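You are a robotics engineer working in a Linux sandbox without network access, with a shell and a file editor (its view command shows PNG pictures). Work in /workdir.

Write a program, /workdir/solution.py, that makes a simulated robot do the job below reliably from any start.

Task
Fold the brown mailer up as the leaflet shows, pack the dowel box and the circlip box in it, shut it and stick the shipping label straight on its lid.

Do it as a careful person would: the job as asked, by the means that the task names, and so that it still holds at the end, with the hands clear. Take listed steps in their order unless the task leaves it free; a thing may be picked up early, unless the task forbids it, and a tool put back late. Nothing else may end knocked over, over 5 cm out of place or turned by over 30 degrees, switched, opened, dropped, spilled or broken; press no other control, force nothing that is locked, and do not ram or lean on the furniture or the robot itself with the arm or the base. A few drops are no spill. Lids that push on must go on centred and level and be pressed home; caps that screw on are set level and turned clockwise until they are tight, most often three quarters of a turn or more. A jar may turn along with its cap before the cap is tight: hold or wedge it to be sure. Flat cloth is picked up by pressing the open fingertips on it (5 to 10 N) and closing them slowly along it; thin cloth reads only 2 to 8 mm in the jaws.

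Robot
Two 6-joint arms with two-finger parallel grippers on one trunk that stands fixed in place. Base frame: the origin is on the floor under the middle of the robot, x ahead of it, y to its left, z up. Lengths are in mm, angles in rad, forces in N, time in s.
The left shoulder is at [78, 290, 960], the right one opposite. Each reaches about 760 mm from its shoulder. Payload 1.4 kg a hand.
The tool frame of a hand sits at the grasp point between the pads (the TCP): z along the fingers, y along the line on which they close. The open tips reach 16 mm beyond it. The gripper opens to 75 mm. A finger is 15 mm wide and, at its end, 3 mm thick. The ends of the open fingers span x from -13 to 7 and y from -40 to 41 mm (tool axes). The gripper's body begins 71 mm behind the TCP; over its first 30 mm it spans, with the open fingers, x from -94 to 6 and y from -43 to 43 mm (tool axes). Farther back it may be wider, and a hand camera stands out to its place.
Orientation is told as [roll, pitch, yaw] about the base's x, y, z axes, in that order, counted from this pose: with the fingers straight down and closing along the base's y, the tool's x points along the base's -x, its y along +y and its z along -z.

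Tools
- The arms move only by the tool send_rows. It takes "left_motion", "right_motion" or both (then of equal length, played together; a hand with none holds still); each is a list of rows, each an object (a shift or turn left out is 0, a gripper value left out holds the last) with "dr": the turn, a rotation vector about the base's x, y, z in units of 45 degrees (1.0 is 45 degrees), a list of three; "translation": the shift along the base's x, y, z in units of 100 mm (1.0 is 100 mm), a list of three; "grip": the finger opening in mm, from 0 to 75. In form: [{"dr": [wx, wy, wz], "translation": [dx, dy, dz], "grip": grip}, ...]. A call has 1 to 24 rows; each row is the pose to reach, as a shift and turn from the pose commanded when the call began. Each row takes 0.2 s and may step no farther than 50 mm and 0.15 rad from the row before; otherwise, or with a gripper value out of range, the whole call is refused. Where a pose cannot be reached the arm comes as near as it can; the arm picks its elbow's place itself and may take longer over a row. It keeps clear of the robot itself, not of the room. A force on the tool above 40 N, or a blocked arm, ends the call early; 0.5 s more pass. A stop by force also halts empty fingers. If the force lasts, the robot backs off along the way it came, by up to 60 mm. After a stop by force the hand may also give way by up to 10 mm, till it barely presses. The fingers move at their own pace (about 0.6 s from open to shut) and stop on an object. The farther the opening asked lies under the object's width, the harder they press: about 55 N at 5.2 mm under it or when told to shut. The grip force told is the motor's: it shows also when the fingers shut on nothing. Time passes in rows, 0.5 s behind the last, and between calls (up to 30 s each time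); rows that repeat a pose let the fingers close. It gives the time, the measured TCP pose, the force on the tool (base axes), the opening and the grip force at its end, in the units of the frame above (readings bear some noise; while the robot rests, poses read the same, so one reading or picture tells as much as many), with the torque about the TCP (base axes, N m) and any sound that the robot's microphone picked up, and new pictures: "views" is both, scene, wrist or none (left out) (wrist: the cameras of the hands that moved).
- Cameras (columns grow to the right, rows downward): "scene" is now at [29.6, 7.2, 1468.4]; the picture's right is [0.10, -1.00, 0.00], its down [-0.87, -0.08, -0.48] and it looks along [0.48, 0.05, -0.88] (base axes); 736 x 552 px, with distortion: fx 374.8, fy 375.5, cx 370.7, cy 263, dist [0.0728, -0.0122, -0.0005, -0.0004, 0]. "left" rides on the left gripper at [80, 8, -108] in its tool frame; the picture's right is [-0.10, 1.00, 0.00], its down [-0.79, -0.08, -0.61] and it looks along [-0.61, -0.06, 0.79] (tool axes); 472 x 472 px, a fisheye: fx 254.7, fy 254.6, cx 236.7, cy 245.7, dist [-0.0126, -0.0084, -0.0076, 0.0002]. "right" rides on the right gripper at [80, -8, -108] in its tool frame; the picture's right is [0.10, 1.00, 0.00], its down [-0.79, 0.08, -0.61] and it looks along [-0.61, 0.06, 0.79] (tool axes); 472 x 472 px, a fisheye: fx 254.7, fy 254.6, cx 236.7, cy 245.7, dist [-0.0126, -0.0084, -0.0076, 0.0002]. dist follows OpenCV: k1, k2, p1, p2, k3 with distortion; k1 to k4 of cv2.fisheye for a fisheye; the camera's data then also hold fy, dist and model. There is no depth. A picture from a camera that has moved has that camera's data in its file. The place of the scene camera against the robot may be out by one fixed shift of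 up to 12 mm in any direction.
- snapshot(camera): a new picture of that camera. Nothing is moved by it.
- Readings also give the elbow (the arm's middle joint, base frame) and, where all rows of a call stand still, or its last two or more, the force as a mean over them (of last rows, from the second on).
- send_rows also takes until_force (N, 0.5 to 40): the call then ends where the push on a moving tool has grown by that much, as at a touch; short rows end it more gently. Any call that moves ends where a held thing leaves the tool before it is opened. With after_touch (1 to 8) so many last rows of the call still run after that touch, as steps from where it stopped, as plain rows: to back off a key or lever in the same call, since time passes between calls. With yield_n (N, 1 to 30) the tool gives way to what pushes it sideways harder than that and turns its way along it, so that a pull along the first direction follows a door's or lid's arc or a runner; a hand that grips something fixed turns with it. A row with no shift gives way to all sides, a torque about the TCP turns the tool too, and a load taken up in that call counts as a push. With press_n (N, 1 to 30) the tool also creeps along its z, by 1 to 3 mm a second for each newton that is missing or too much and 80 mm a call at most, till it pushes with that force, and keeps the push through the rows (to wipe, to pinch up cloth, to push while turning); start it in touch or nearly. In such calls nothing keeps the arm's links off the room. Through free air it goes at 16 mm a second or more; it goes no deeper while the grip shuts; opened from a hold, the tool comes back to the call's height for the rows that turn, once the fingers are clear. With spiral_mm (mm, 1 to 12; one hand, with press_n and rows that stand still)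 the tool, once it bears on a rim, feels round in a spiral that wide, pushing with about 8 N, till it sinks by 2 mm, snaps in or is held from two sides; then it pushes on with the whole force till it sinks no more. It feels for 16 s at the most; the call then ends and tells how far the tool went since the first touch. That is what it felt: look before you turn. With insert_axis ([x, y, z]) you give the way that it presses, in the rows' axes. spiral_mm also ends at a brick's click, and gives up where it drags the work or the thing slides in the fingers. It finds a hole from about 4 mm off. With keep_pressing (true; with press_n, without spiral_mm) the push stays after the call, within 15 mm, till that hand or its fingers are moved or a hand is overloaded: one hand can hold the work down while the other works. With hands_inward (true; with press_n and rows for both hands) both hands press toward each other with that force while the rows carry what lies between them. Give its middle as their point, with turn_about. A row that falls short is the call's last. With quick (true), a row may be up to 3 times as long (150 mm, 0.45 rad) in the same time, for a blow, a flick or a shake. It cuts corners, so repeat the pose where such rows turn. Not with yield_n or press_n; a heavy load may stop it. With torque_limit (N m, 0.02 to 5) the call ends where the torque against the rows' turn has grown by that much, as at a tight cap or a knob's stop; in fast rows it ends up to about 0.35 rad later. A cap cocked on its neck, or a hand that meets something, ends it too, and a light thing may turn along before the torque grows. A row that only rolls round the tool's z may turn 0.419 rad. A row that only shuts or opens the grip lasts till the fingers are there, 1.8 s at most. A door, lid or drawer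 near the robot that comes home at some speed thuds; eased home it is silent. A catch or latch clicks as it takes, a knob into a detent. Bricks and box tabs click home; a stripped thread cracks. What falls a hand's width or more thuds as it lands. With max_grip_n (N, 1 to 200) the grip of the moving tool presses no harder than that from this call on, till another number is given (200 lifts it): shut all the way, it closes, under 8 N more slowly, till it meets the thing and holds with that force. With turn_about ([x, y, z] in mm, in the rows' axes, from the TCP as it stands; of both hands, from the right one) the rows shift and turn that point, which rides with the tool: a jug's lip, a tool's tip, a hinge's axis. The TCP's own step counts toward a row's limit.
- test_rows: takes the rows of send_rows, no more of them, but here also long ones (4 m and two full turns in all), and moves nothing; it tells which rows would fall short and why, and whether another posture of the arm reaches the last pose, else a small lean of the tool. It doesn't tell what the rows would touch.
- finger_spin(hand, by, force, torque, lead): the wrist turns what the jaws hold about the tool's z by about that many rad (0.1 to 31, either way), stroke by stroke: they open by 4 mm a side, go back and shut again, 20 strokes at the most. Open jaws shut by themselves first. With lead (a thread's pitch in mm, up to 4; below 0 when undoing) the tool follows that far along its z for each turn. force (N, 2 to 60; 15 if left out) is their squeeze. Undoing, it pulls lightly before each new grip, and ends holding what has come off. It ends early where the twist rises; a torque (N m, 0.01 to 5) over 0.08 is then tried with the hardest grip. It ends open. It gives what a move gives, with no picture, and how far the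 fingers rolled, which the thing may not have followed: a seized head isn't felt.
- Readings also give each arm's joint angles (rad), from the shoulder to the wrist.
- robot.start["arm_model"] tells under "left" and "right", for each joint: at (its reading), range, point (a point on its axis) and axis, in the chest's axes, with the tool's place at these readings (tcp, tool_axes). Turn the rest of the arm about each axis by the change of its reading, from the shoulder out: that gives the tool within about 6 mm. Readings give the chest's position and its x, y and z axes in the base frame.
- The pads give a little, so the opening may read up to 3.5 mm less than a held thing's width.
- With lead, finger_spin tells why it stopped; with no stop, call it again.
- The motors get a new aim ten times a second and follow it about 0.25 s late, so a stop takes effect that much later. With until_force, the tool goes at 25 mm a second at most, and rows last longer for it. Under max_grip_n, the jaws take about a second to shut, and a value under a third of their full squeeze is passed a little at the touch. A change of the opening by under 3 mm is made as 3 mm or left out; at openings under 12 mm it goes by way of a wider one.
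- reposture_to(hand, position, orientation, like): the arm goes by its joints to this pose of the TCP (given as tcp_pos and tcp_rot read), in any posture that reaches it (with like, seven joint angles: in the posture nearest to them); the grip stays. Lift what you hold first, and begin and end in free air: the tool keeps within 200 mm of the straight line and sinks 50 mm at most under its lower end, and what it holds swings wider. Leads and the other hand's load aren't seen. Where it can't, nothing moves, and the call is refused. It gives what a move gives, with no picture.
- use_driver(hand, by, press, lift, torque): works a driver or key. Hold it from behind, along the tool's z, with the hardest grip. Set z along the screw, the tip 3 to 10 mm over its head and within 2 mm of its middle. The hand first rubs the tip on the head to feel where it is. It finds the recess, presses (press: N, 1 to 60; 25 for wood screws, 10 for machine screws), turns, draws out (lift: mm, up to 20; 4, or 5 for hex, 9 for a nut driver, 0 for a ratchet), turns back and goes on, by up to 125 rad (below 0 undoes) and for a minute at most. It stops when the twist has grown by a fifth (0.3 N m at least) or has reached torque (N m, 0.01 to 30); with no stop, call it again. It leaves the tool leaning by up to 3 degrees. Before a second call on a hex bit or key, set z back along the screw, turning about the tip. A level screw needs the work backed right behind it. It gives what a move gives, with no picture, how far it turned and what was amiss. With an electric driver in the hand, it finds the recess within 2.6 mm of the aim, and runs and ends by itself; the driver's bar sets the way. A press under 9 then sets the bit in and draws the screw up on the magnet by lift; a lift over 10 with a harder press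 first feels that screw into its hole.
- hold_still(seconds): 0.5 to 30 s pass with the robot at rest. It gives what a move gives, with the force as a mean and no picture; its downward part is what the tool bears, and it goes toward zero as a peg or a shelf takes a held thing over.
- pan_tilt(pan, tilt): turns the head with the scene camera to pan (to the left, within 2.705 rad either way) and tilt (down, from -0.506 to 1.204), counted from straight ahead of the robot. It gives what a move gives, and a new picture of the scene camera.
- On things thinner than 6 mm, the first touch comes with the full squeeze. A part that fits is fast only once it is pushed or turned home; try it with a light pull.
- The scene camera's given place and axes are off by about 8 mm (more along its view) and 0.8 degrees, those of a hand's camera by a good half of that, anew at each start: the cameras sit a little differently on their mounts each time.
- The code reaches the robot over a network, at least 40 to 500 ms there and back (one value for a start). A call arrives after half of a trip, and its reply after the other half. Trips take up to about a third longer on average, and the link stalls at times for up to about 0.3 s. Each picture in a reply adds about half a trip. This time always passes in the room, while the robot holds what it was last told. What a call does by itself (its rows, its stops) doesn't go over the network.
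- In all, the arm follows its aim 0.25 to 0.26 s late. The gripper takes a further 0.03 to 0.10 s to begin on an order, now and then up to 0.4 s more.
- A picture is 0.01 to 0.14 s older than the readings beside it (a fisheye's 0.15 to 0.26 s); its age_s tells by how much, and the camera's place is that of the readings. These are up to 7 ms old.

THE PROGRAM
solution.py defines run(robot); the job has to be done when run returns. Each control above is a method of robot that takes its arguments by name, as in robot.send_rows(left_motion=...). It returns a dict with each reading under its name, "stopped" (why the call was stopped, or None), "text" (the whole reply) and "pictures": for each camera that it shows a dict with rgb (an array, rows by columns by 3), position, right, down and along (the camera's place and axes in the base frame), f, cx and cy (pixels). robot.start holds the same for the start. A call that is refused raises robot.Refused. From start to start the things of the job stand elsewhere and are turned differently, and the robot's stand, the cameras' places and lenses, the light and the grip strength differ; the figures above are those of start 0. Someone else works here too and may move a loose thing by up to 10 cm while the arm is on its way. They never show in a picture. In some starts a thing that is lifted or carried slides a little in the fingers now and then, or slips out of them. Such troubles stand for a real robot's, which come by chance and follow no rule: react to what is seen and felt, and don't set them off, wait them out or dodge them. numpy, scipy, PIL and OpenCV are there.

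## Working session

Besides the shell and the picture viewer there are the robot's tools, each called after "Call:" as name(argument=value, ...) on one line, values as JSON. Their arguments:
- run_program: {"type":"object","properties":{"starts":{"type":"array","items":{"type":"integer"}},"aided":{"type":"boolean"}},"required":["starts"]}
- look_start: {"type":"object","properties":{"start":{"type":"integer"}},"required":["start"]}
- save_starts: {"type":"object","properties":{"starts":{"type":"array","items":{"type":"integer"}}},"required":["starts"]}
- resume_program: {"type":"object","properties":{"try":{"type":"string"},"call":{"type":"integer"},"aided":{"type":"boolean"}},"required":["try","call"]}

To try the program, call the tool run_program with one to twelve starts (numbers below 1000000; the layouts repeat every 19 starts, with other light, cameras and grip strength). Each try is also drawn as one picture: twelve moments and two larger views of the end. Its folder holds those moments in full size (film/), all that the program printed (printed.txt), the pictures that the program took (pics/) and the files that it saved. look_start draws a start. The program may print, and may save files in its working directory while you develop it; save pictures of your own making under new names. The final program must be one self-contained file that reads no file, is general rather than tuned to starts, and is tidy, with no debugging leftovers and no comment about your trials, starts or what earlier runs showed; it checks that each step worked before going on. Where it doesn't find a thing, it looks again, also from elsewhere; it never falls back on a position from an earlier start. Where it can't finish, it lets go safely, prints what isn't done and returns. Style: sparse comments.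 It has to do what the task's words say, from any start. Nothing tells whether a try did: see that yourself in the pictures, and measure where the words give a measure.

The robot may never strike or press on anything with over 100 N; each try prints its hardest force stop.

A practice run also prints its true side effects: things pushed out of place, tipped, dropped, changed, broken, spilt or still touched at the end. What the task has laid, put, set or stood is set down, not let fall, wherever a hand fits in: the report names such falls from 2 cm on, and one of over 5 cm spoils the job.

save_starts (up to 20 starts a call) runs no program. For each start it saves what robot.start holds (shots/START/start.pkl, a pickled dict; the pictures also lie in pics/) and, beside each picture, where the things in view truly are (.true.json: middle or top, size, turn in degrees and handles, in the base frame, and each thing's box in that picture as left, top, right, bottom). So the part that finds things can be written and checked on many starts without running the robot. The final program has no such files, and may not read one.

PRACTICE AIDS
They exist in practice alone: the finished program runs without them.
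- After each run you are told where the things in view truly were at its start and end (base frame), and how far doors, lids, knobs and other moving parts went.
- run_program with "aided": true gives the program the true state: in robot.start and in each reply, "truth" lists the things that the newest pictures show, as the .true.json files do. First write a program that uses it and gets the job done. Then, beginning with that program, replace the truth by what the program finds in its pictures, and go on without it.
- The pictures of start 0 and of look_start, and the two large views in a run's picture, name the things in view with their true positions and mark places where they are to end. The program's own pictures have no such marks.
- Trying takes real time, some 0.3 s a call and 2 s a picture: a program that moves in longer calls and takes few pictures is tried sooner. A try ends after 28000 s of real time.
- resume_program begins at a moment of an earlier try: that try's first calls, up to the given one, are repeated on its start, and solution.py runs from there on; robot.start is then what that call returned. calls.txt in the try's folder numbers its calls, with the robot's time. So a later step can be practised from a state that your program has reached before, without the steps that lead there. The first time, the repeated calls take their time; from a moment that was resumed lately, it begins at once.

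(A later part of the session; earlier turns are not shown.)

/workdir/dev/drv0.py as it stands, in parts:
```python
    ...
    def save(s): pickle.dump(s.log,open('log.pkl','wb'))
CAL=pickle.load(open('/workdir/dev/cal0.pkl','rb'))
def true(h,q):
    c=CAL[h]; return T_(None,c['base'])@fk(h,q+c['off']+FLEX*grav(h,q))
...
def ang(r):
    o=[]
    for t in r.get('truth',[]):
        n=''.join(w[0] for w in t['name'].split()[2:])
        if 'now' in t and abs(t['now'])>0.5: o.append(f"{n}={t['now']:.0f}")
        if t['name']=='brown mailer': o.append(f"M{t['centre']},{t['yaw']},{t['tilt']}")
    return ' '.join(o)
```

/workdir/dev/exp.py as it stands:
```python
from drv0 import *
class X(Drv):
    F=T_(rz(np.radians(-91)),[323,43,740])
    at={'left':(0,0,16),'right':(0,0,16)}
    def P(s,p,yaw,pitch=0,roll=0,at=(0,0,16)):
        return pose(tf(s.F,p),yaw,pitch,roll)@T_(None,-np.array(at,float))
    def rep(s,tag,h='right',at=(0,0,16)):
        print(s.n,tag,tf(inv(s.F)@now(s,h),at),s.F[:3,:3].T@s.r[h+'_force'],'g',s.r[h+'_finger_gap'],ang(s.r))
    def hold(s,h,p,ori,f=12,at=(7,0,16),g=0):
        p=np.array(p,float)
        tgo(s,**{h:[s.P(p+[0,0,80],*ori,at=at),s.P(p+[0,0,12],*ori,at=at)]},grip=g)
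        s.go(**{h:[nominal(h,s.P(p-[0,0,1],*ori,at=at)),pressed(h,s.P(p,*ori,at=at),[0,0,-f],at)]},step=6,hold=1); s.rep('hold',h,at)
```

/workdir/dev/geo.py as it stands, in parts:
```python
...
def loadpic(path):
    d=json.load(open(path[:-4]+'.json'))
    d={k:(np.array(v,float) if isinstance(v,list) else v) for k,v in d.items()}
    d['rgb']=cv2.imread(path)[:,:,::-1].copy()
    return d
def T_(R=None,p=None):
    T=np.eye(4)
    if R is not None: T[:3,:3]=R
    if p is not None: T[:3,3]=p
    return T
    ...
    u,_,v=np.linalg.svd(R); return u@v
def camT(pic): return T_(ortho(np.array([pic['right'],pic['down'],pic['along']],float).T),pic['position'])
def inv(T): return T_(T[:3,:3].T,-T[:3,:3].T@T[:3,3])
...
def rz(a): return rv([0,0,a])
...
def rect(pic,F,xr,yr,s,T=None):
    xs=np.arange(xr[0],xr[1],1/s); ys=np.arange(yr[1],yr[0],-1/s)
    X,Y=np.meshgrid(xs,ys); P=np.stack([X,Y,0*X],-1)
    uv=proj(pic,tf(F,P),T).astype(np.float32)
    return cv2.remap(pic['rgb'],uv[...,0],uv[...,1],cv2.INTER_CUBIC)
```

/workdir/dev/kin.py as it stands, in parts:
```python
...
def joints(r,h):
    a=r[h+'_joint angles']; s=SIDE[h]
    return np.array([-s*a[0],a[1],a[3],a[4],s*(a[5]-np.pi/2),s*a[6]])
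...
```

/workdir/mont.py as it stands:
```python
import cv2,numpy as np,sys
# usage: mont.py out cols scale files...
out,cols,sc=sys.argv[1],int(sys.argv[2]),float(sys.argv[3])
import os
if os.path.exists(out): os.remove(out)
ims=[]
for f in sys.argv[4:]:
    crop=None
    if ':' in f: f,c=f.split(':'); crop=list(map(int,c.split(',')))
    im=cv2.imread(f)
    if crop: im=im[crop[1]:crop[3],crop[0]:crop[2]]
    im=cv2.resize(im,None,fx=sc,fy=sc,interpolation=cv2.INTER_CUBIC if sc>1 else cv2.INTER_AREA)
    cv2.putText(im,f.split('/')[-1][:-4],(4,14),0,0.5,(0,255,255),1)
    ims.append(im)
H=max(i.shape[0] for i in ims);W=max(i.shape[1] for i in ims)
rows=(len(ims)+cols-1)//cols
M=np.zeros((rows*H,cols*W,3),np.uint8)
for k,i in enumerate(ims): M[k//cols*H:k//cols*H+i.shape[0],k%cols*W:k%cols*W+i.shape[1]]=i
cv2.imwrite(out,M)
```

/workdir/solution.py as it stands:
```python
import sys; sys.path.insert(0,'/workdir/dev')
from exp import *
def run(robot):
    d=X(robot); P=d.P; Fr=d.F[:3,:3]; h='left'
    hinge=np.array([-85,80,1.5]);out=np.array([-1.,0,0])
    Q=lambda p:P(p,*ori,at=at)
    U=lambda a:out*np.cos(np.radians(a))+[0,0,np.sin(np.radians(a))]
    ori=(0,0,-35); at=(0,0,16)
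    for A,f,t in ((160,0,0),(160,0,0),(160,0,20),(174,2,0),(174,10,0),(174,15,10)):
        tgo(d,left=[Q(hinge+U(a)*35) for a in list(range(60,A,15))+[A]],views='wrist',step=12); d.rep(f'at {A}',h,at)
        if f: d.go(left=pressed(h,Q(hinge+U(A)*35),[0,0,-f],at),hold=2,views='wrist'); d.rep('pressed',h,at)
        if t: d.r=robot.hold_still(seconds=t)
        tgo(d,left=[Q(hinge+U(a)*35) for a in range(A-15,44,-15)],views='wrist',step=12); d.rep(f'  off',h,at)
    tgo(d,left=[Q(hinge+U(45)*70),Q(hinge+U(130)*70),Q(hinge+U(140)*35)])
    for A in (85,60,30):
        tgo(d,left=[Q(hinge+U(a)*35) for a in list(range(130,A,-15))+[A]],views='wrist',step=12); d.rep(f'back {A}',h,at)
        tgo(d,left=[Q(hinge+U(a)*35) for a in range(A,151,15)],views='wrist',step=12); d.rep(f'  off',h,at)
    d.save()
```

View /workdir/v/a.png

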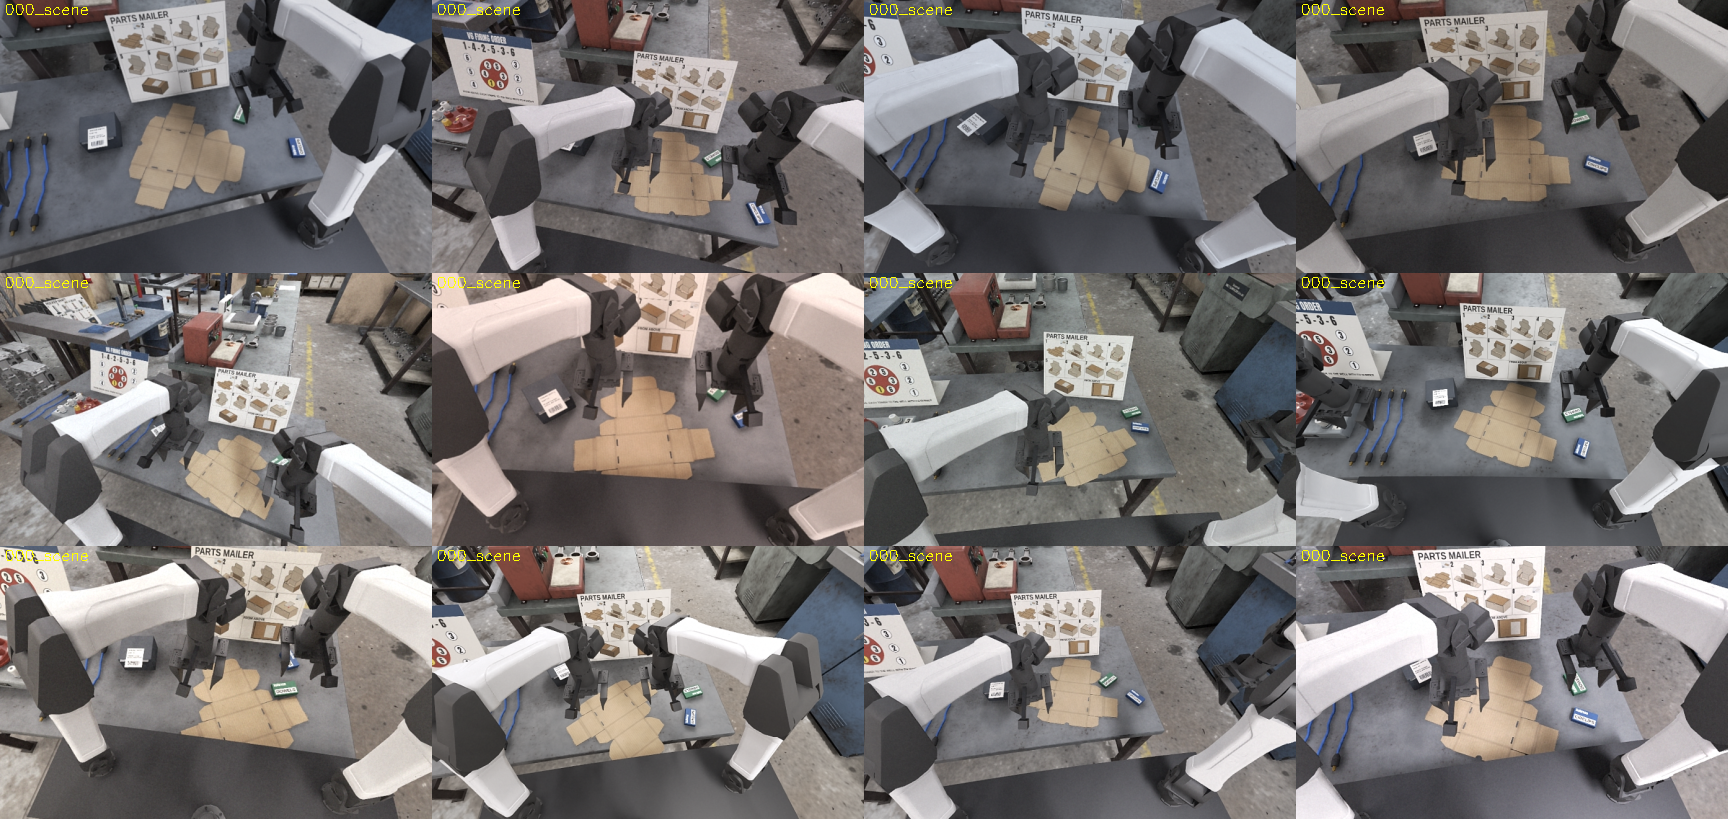

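```bash
cd /workdir && cat > /tmp/top.py <<'E'
import sys; sys.path.insert(0,'/workdir/dev')
from geo import *
ims=[]
for s in range(19):
    pic=loadpic(f'shots/{s}/pics/000_scene.png')
    F=T_(rz(-np.pi/2),[0,0,740])
    sc=0.36
    im=rect(pic,F,(-520,520),(100,860),sc)[:,:,::-1].copy()
    t=json.load(open(f'shots/{s}/pics/000_scene.true.json'))['things']
    px=lambda p:(int((-p[1]+520)*sc),int((860-p[0])*sc))
    for x in range(200,900,100): cv2.line(im,px((x,520)),px((x,505)),(0,255,255),1)
    cv2.line(im,px((160,520)),px((160,-520)),(0,0,255),1)
    cv2.line(im,px((100,0)),px((860,0)),(0,120,0),1)
    for o in t:
        if o['name'] in('brown mailer','dowel box','circlip box','shipping label'):
            R=rz(np.radians(o['yaw']))[:2,:2]; c=np.array(o['centre'][:2]); a,b=o['size'][:2]
            cv2.polylines(im,[np.array([px(c+R@[i*a/2,j*b/2]) for i,j in((1,1),(1,-1),(-1,-1),(-1,1))])],True,(255,0,255),1)
            if o['name']=='brown mailer': cv2.putText(im,f"{s}: {o['centre'][0]:.0f},{o['centre'][1]:.0f},{o['yaw']:.0f}",(4,14),0,0.5,(0,255,255),1)
    ims.append(im)
ims.append(ims[0]*0)
cv2.imwrite('v/a.png',np.vstack([np.hstack(ims[i:i+5]) for i in range(0,20,5)]))
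E
python /tmp/top.py; python - <<'E'
import json
for s in range(19):
    t=json.load(open(f'/workdir/shots/{s}/pics/000_scene.true.json'))['things']
    print(s,[ (o['name'][:7],o['centre'][:2],o['yaw']) for o in t if 'yaw' in o and 'centre' in o])
E
```

```text
0 [('brown m', [323.0, 43.0], -91.0), ('dowel b', [564.0, -256.0], -102.0), ('circlip', [464.0, -216.0], -3.0), ('shippin', [511.0, 326.0], -60.0)]
1 [('brown m', [459.0, 17.0], 153.0), ('dowel b', [549.0, -294.0], 144.0), ('circlip', [353.0, -437.0], -11.0), ('shippin', [518.0, 240.0], -90.0), ('lead bo', [299.0, 445.0], -90.0), ('lead bo', [299.0, 500.0], -90.0), ('lead bo', [299.0, 555.0], -90.0)]
2 [('brown m', [426.0, -30.0], -83.0), ('dowel b', [580.0, -194.0], 133.0), ('circlip', [374.0, -335.0], -161.0), ('shippin', [502.0, 404.0], -96.0)]
3 [('brown m', [405.0, -4.0], 164.0), ('dowel b', [577.0, -271.0], -169.0), ('circlip', [307.0, -302.0], 154.0), ('shippin', [455.0, 355.0], -127.0)]
4 [('brown m', [354.0, -57.0], -100.0), ('dowel b', [518.0, -352.0], -79.0), ('circlip', [320.0, -363.0], -121.0), ('shippin', [444.0, 198.0], -74.0)]
5 [('brown m', [460.0, 105.0], -105.0), ('dowel b', [629.0, -118.0], -35.0), ('circlip', [600.0, -224.0], -100.0), ('shippin', [566.0, 466.0], -122.0)]
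6 [('brown m', [277.0, 10.0], -81.0), ('dowel b', [508.0, -240.0], 139.0), ('circlip', [401.0, -318.0], 117.0), ('shippin', [383.0, 297.0], -53.0)]
7 [('brown m', [445.0, -102.0], -71.0), ('dowel b', [648.0, -342.0], 105.0), ('circlip', [553.0, -357.0], -104.0), ('shippin', [648.0, 209.0], -105.0)]
8 [('brown m', [363.0, -17.0], -109.0), ('dowel b', [456.0, -320.0], 109.0), ('circlip', [302.0, -329.0], -26.0), ('shippin', [492.0, 254.0], -79.0), ('lead bo', [249.0, 445.0], -90.0), ('lead bo', [249.0, 500.0], -90.0), ('lead bo', [249.0, 555.0], -90.0)]
9 [('brown m', [385.0, -100.0], -94.0), ('dowel b', [484.0, -343.0], 98.0), ('circlip', [658.0, -277.0], 8.0), ('shippin', [639.0, 240.0], -110.0)]
10 [('brown m', [251.0, -86.0], -64.0), ('dowel b', [408.0, -221.0], -75.0), ('circlip', [539.0, -240.0], -155.0), ('shippin', [429.0, 332.0], -82.0)]
11 [('brown m', [439.0, 31.0], -83.0), ('dowel b', [637.0, -212.0], 139.0), ('circlip', [529.0, -292.0], 0.0), ('shippin', [578.0, 273.0], -69.0)]
12 [('brown m', [341.0, -92.0], -82.0), ('dowel b', [571.0, -263.0], 113.0), ('circlip', [466.0, -300.0], 80.0), ('shippin', [381.0, 283.0], -91.0)]
13 [('brown m', [409.0, 54.0], 119.0), ('dowel b', [445.0, -316.0], 100.0), ('circlip', [320.0, -271.0], -19.0), ('shippin', [598.0, 270.0], -63.0)]
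14 [('brown m', [361.0, 82.0], -99.0), ('dowel b', [506.0, -224.0], 76.0), ('circlip', [394.0, -245.0], 63.0), ('shippin', [527.0, 322.0], -109.0)]
15 [('brown m', [468.0, -63.0], -106.0), ('dowel b', [565.0, -263.0], -56.0), ('circlip', [450.0, -364.0], -145.0), ('shippin', [529.0, 252.0], -91.0), ('label f', [572.0, 252.0], -91.0)]
16 [('brown m', [404.0, 63.0], -87.0), ('dowel b', [544.0, -181.0], 94.0), ('circlip', [639.0, -194.0], -110.0), ('shippin', [513.0, 364.0], -109.0)]
17 [('brown m', [300.0, -19.0], -116.0), ('dowel b', [412.0, -333.0], 10.0), ('circlip', [279.0, -326.0], -120.0), ('shippin', [496.0, 179.0], -66.0)]
18 [('brown m', [416.0, 19.0], -56.0), ('dowel b', [567.0, -270.0], 43.0), ('circlip', [428.0, -331.0], -108.0), ('shippin', [535.0, 308.0], -95.0)]
```

View /workdir/v/a.png

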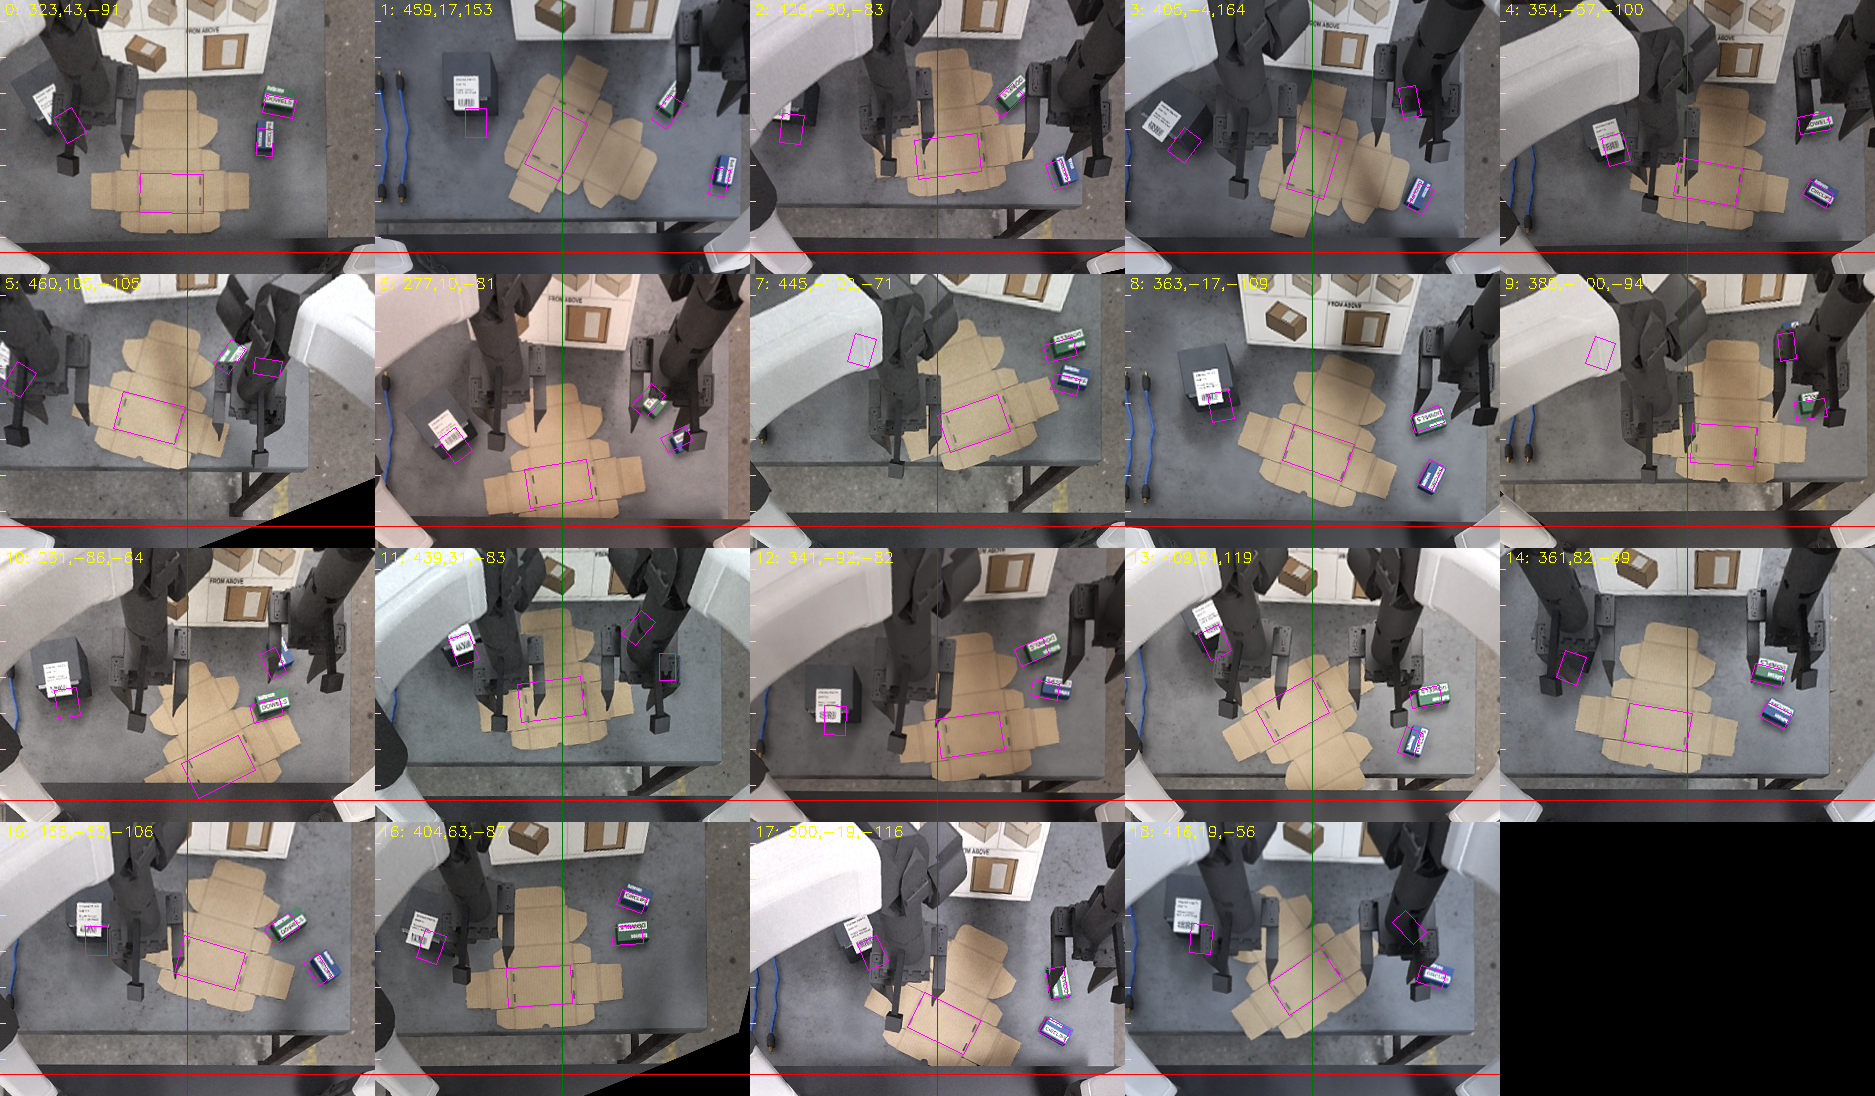

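```bash
cd /workdir && for r in runs/*; do echo $r $(ls $r/pics | wc -l) $(ls $r/film | wc -l) $(ls $r); done; cat runs/012_start0/calls.txt | head -5; ls runs/010_start0/film; python mont.py v/a.png 3 0.8 runs/010_start0/film/0[3579]* runs/011_start0/film/0[48]*
```

```text
runs/002_start0 28 12 calls.txt film film.png pics printed.txt solution.py
runs/003_start0 112 12 calls.txt film film.png log.pkl pics printed.txt solution.py
runs/004_start0 16 12 calls.txt film film.png log.pkl pics printed.txt solution.py
runs/005_start0 38 12 calls.txt film film.png log.pkl pics printed.txt solution.py
runs/006_start0 60 12 calls.txt film film.png log.pkl pics printed.txt solution.py
runs/007_start0 54 12 calls.txt film film.png log.pkl pics printed.txt solution.py
runs/008_start0 48 12 calls.txt film film.png log.pkl pics printed.txt solution.py
runs/009_start0 46 12 calls.txt film film.png log.pkl pics printed.txt solution.py
runs/010_start0 54 12 calls.txt film film.png log.pkl pics printed.txt solution.py
runs/011_start0 62 12 calls.txt film film.png log.pkl pics printed.txt solution.py
runs/012_start0 44 12 calls.txt film film.png log.pkl pics printed.txt solution.py
1 1.9 s send_rows
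2 5.3 s send_rows
3 9.4 s send_rows
4 11.8 s send_rows
5 15.1 s send_rows
00_0s.png
01_11s.png
02_17s.png
03_28s.png
04_41s.png
05_50s.png
06_113s.png
07_115s.png
08_136s.png
09_176s.png
10_208s.png
11_210s.png
```

View /workdir/v/a.png

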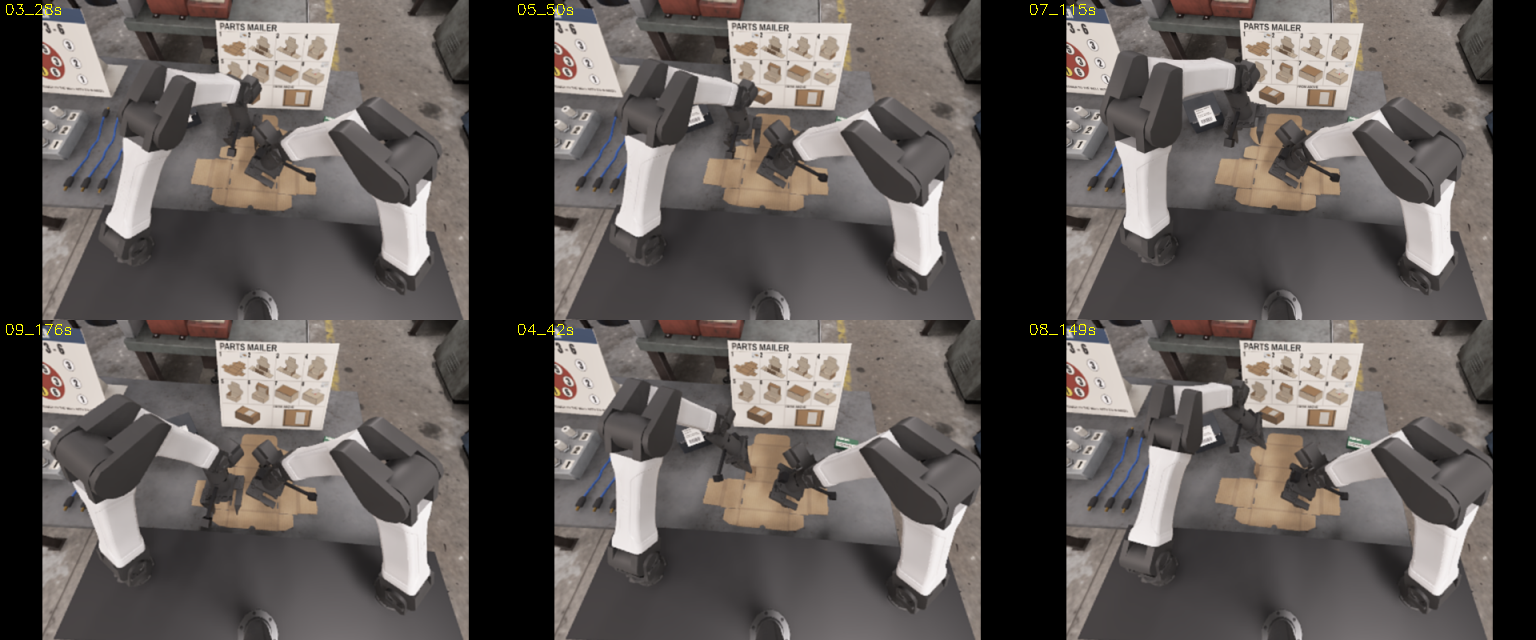

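```bash
cd /workdir && cat runs/002_start0/solution.py | head -40; ls runs/002_start0/pics/*.png runs/004_start0/pics/*.png; cat runs/004_start0/solution.py; python mont.py v/a.png 4 0.9 $(ls runs/004_start0/pics/*.png | head -8)
```

```text
import numpy as np, os, sys, time, json
from scipy.spatial.transform import Rotation as Rot
R0=np.diag([-1.,1,-1])
def rpy(a): return Rot.from_euler('xyz',a).as_matrix()@R0
def run(robot):
    print(os.getcwd(), os.listdir('.'), sys.path, os.path.exists('/workdir/lib0.py'))
    print([m for m in dir(robot) if not m.startswith('_')])
    st=robot.start
    cmd={h:(np.array(st[h+'_tcp_pos']),rpy(st[h+'_tcp_rot'])) for h in('left','right')}
    def move(h,p,R,grip=None,views='none',**k):
        p0,Ra=cmd[h]; p=np.array(p,float)
        w=Rot.from_matrix(R@Ra.T).as_rotvec(); d=p-p0
        n=int(max(2,np.ceil(max(np.linalg.norm(d)/40,np.linalg.norm(w)/0.14))))
        rows=[dict(translation=list(d*(i+1)/n/100),dr=list(w*(i+1)/n/(np.pi/4))) for i in range(n)]
        if grip is not None: rows[0]['grip']=grip
        t=time.time()
        r=robot.send_rows(**{h+'_motion':rows},views=views,**k)
        print('>>',h,p,time.time()-t); print(r['text'])
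        cmd[h]=(p,R)
        return r
    r=move('left',[330,60,900],rpy([0,0,0]),views='both')
    print(r.keys()); print(r.get('truth'))
    r=move('left',[560,-10,900],rpy([0,-0.6,0]),views='wrist')
    r=move('left',[480,330,900],rpy([0,0,0]),views='both')
    r=move('left',[350,120,950],rpy([0,0,-1.2]),views='none')
    r=move('right',[350,-80,900],rpy([0,0,0]),views='both')
    robot.snapshot(camera='left')
    r=move('right',[350,-80,900],rpy([0,0,1.57]),grip=0,views='both')
    robot.snapshot(camera='left')
    r=robot.test_rows(right_motion=[dict(translation=[0,0,-1],dr=[0,0,0]),dict(translation=[6,0,-1],dr=[0,0,0])])
    print(r)
runs/002_start0/pics/000_left.png
runs/002_start0/pics/000_right.png
runs/002_start0/pics/000_scene.png
runs/002_start0/pics/001_left.png
runs/002_start0/pics/001_scene.png
runs/002_start0/pics/002_left.png
runs/002_start0/pics/003_left.png
runs/002_start0/pics/003_scene.png
runs/002_start0/pics/005_right.png
runs/002_start0/pics/005_scene.png
runs/002_start0/pics/006_left.png
runs/002_start0/pics/007_right.png
runs/002_start0/pics/007_scene.png
runs/002_start0/pics/008_left.png
runs/004_start0/pics/000_left.png
runs/004_start0/pics/000_right.png
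runs/004_start0/pics/000_scene.png
runs/004_start0/pics/003_scene.png
runs/004_start0/pics/004_scene.png
runs/004_start0/pics/005_scene.png
runs/004_start0/pics/006_scene.png
runs/004_start0/pics/008_scene.png
import sys; sys.path.insert(0,'/workdir/dev')
from drv0 import *
def run(robot):
    d=Drv(robot)
    park={'left':pose([250,450,1000]),'right':pose([250,-450,1000])}
    d.go(**park)
    d.go(right=pose([300,-200,1000],60,-40))
    for k,(roll,g) in enumerate([(0,75),(0,0),(90,0),(90,75),(-90,75)]):
        T=pose([270,60,1150],70,-75)@T_(rz(np.radians(roll)))
        T=T_(T[:3,:3],np.array([230,-40,1130])+T[:3,:3]@[44,0,100])
        print(margin('right',T))
        if k==4: tgo(d,right=pose([270,60,1150],70,-75))
        tgo(d,right=T,grip=g,views='scene',hold=2)
    tgo(d,right=pose([300,-200,1000],60,-40),grip=0)
    h='right'
    for yaw,pitch,roll in [(30,0,0),(30,-15,0),(30,-30,0),(30,-45,0),(30,-60,0),(30,15,0),(30,30,0),(30,0,20),(30,0,40),(30,0,-20),(30,0,-40),(30,-30,30)]:
        P=lambda z:tipped(pose([330,-270,z],yaw,pitch,roll))
        tgo(d,right=[P(800),P(765)])
        for z in(734,728):
            tgo(d,right=P(z),step=6,hold=2)
            print(pitch,roll,tf(now(d,h),[0,0,16]),d.r[h+'_force'])
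        tgo(d,right=P(800))
    d.save()
```

View /workdir/v/a.png

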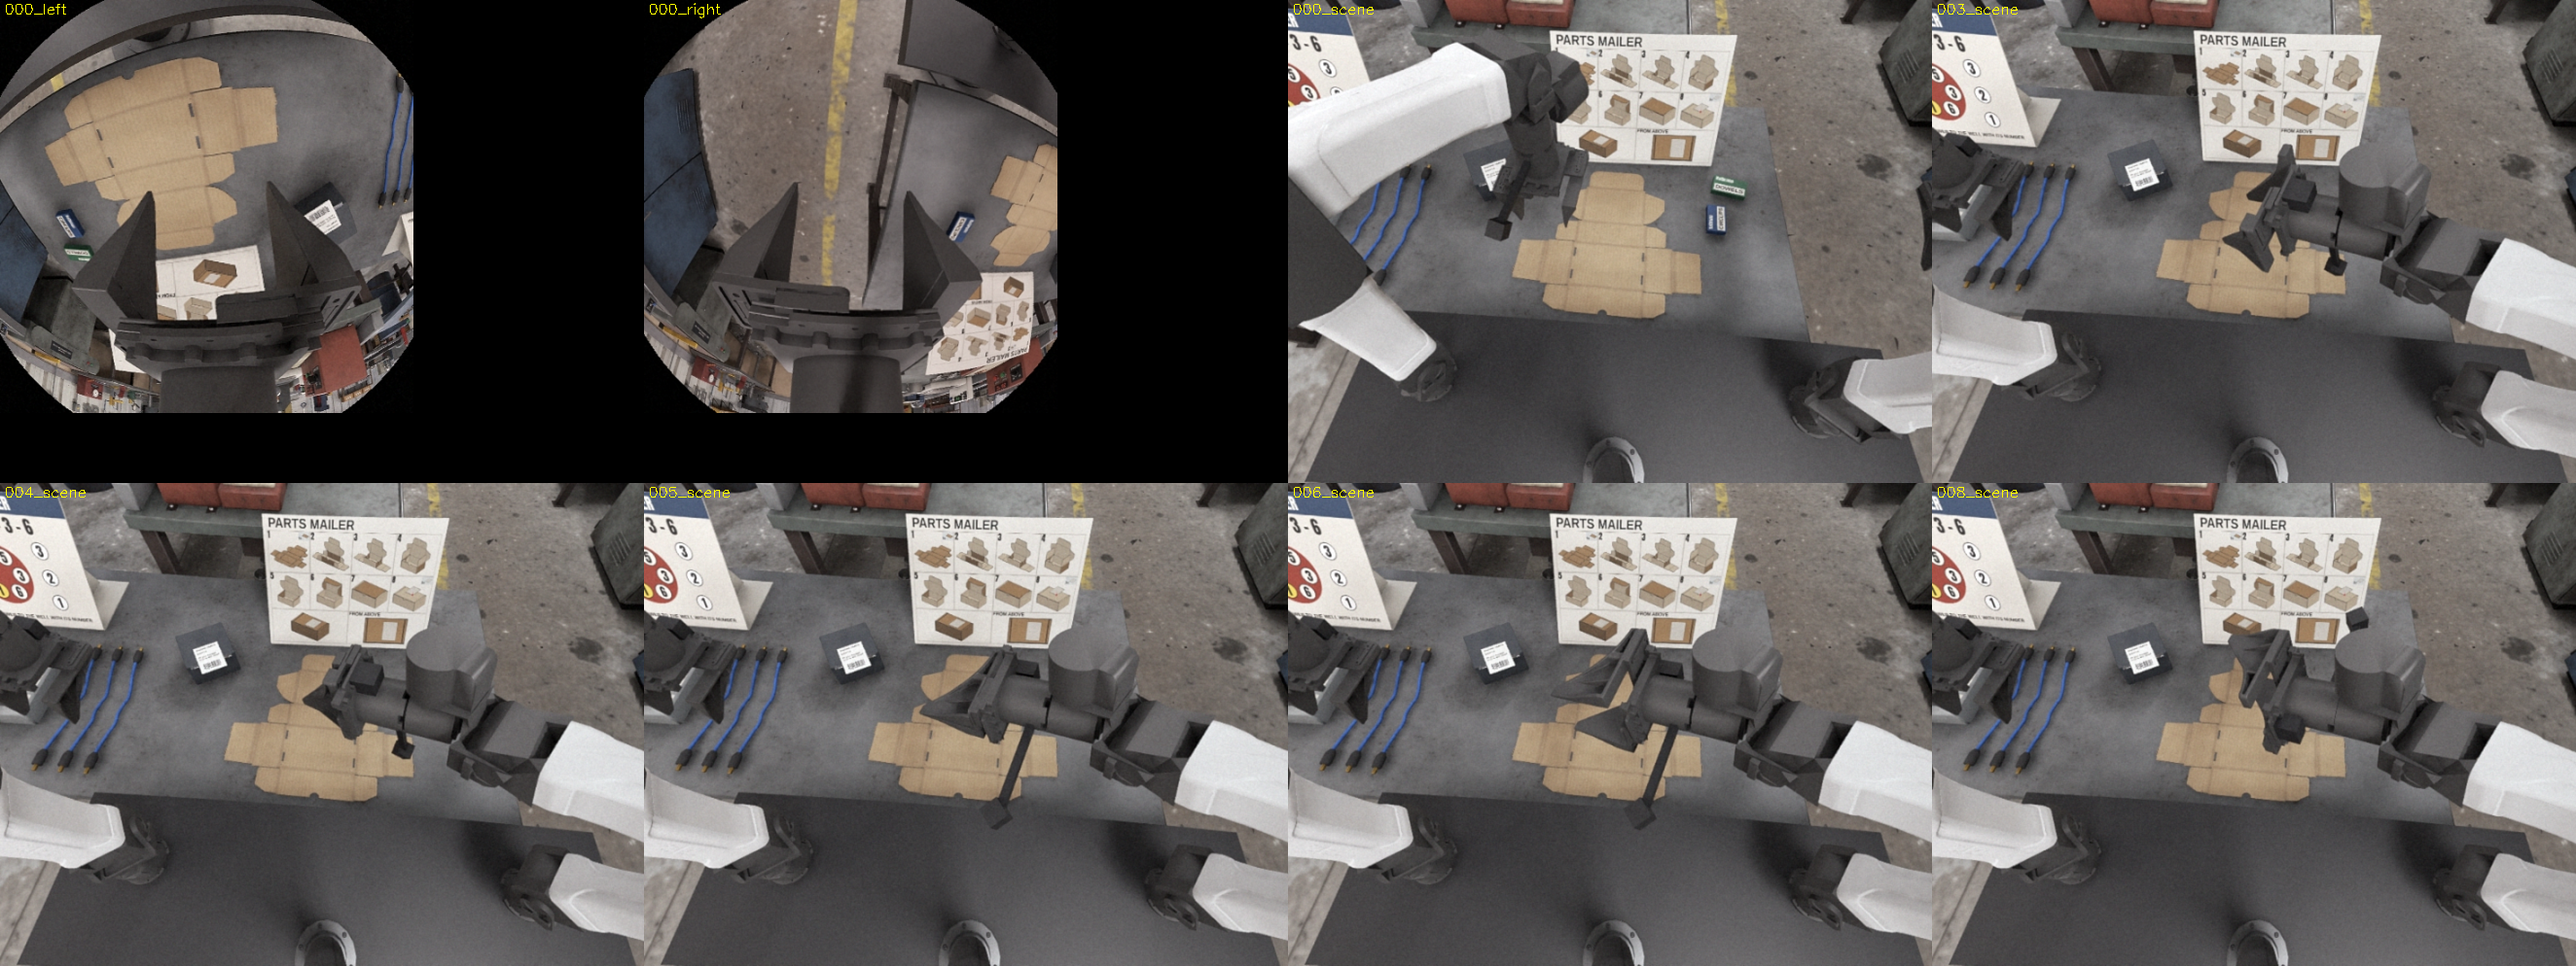

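```bash
cd /workdir && cat > /tmp/hand.py <<'E'
import sys; sys.path.insert(0,'/workdir/dev')
from drv0 import *
log=pickle.load(open('runs/004_start0/log.pkl','rb'))
ims=[]
for n,plane in((5,'xz'),(6,'xz'),(3,'yz'),(4,'yz')):
    r=[l for l in log if l['n']==n][0]['r']; pic=r['pictures']['scene']; pic={k:(np.array(v,float) if isinstance(v,list) else v) for k,v in pic.items()}
    T=true('right',joints(r,'right'))
    print(n,tf(inv(T),pic['position']),joints(r,'right').round(2)*57.3)
    F=T@(T_(np.array([[0,1,0],[0,0,1],[1,0,0.]]).T[:,[1,2,0]]) if False else np.eye(4))
    if plane=='xz': F=T@T_(np.array([[0,0,1],[1,0,0],[0,1,0.]]).T,[0,0,0])
    else: F=T@T_(np.array([[0,0,1],[0,1,0],[-1,0,0.]]).T,[-44,0,0])
    sc=2.2
    im=rect(pic,F,(-330,40),(-130,130),sc)[:,:,::-1].copy(); im=np.clip(im*1.8,0,255).astype(np.uint8)
    for z in range(-300,41,50): cv2.line(im,(int((z+330)*sc),0),(int((z+330)*sc),999),(0,255,255),1); cv2.putText(im,str(z),(int((z+330)*sc)+2,12),0,.4,(0,255,255))
    for x in range(-100,101,50): cv2.line(im,(0,int((130-x)*sc)),(999,int((130-x)*sc)),(0,255,255),1); cv2.putText(im,plane[0]+str(x),(2,int((130-x)*sc)-2),0,.4,(0,255,255))
    ims.append(im)
cv2.imwrite('v/a.png',np.vstack([np.hstack(ims[:2]),np.hstack(ims[2:])]))
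E
python /tmp/hand.py
```

```text
5 [ 159.7  320.9 -213.2] [ 50.4 -18.9 132.4  -6.3  21.2 -84.2]
6 [ 160.5  321.5 -214. ] [ 50.4 -18.9 132.4  -6.3  21.2 -84.2]
3 [-363.4  203.8 -209.1] [ 50.4 -19.5 132.4  -6.3  21.2   5.7]
4 [-363.6  205.1 -210.6] [ 50.4 -18.9 132.4  -6.3  21.2   5.7]
```

View /workdir/v/a.png

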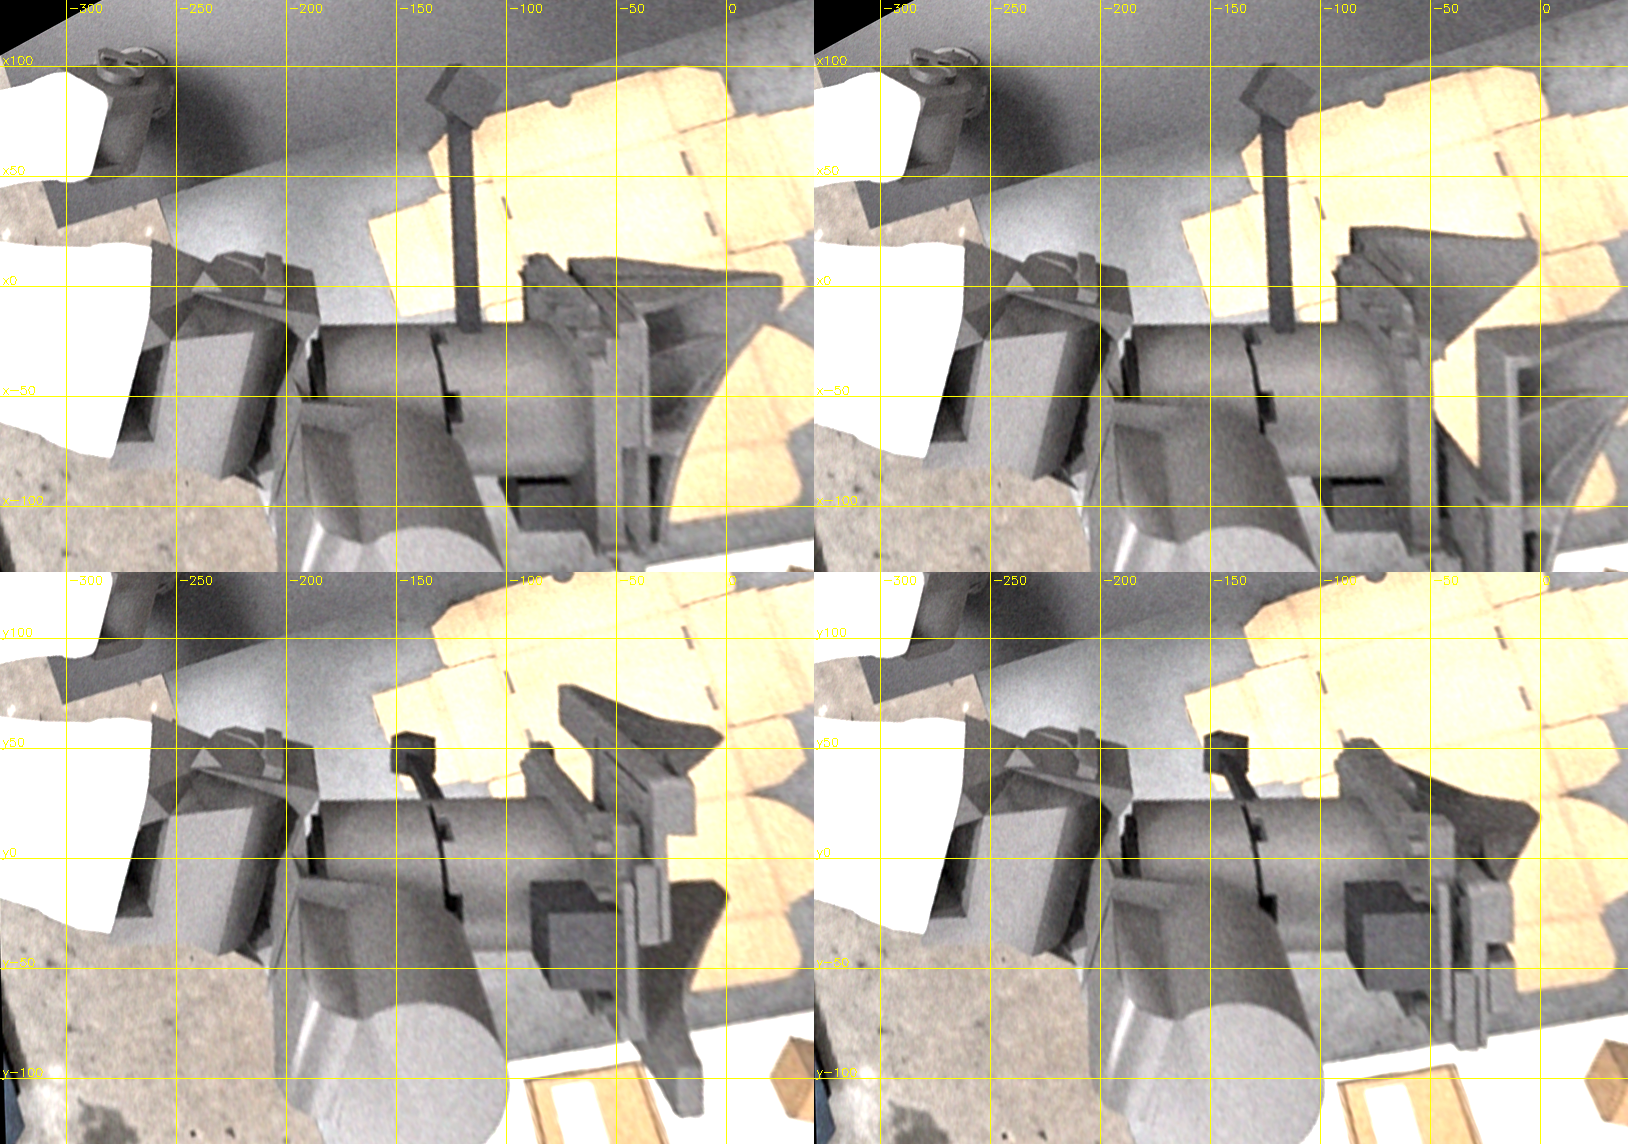

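```bash
cd /workdir && tail -3 runs/002_start0/printed.txt | cut -c1-900; grep -h '!!' runs/*/printed.txt | cut -c1-420 | awk '!s[substr($0,8,60)]++' | head -14; cat runs/011_start0/solution.py
```

```text
chest axes: [[1.0, 0.0, 0.0], [0.0, 1.0, 0.0], [0.0, 0.0, 1.0]]
head pan, tilt: [0.096, 1.07]
{'stopped': None, 'text': "right hand would fall short: row 2 (row 2: the arm can't take that pose from this posture; short by 454.0 mm and 0.0 rad; no clear posture reaches the last pose from here)", 'right hand would fall short': "row 2 (row 2: the arm can't take that pose from this posture; short by 454.0 mm and 0.0 rad; no clear posture reaches the last pose from here)", 'truth': [{'name': 'brown mailer', 'centre': [323.0, 43.0, 741.0], 'size': [176.0, 108.0, 3.0], 'yaw': -91.0, 'tilt': 0, 'foot_top_z': [740.0, 743.0]}, {'name': 'dowel box', 'centre': [564.0, -256.0, 748.0], 'size': [85.0, 50.0, 17.0], 'yaw': -102.0, 'tilt': 0, 'foot_top_z': [740.0, 757.0]}, {'name': 'brown mailer inside', 'top': [327.0, 42.0, 743.0], 'size': [132.0, 81.0], 'yaw': -91.0}, {'name': 'circlip box', 'centre': [464.0, -216.0, 749.0], 'size': [75.0, 45.0, 18.0], 'yaw': -3.0, 'tilt': 0, 'foot_top_z': [740.0
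19 !! ['stops so far: 1, the hardest at 40 N', 'stopped in row 6 (right hand): the force on the tool passed its limit at 40 N (the readings are from after the stop); the commanded pose is now the measured one']
20 !! ['stops so far: 1, the hardest at 40 N']
27 !! ['stops so far: 2, the hardest at 46 N', 'stopped in row 7 (right hand): the force on the tool passed its limit at 46 N (the readings are from after the stop); the commanded pose is now the measured one']
28 !! ['stops so far: 2, the hardest at 46 N']
29 !! ['right hand out of reach, approached as far as the arm can: row 1 (row 1: joint 3 at its end (1 is at the shoulder); short by 25.0 mm and 0.0 rad)', 'stops so far: 2, the hardest at 46 N']
30 !! ['stops so far: 3, the hardest at 46 N', 'stopped in row 11 (right hand): the force on the tool passed its limit at 40 N (the readings are from after the stop); the commanded pose is now the measured one']
31 !! ['stops so far: 3, the hardest at 46 N']
4 !! ["right hand out of reach, approached as far as the arm can: row 9 (row 9: the arm would meet the robot's body; short by 15.0 mm and 0.0 rad)"]
49 !! ['stopped in row 10 (left hand): the force on the tool passed its limit at 40 N (the readings are from after the stop); the commanded pose is now the measured one']
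24 !! ['the left forearm leant on something, up to 4 N']
25 !! ['the left forearm leant on something, up to 6 N']
import sys; sys.path.insert(0,'/workdir/dev')
from exp import *
def run(robot):
    d=X(robot); P=d.P; Fr=d.F[:3,:3]; h='left'
    d.go(left=pose([300,300,950]),right=pose([300,-250,950]),grip=0)
    d.hold('right',[75,0,3],(80,-30),18,g=75)
    for hinge,L,name in (([-85,80,1.5],50,'lbe'),([-78,178,1.5],51.5,'llw')):
        hinge=np.array(hinge);out=np.array([-1.,0,0]); e=hinge+out*L
        ori=(0,0,-6); g=75; at=(0,g/2,16)
        Q=lambda p:P(p,*ori,at=at)
        U=lambda a:out*np.cos(np.radians(a))+[0,0,np.sin(np.radians(a))]
        tgo(d,left=[Q(e+out*8+[0,0,80]),Q(e+out*8+[0,0,5])],grip=g)
        d.go(left=[pressed(h,Q(e+out*8+[0,0,-1.5]),[0,0,-3],at)]*2+[pressed(h,Q(e+[0,0,-1.5]),Fr@(-out*5+[0,0,-2.5]),at)],step=5,hold=1)
        d.go(left=[pressed(h,Q(hinge+U(a)*L),-out@Fr.T*3.5,at) for a in (2,6,12,20,30,40)],views='wrist',step=5); d.rep('40',h,at)
        tgo(d,left=Q(e+out*10+[0,0,20]))
        ori=(0,0,-35); g=0; at=(0,0,16)
        tgo(d,left=[Q(e+out*10+[0,0,20]),Q(e+out*10+[0,0,3])],grip=0,views='wrist'); d.rep('re',h,at)
        tgo(d,left=[Q(hinge+out*35+[0,0,2]),Q(hinge+U(20)*35)],step=8)
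        for A in ((60,90,110,130,150,165) if name=='lbe' else (125,)):
            tgo(d,left=[Q(hinge+U(a)*35) for a in range(30,A+1,15)],views='wrist',step=12); d.rep(f'at {A}',h,at)
            if name!='lbe':
                d.r=robot.hold_still(seconds=10)
            tgo(d,left=[Q(hinge+U(a)*35) for a in range(A-15,14,-15)],views='wrist',step=12); d.rep(f'  off',h,at)
        for t in (5,30,30):
            d.r=robot.hold_still(seconds=t); d.snap('left'); print(t,ang(d.log[-1]['r']))
        tgo(d,left=[Q(e+out*8+[0,0,10]),Q(e+out*8+[0,0,80])],views='both')
    d.save()
```

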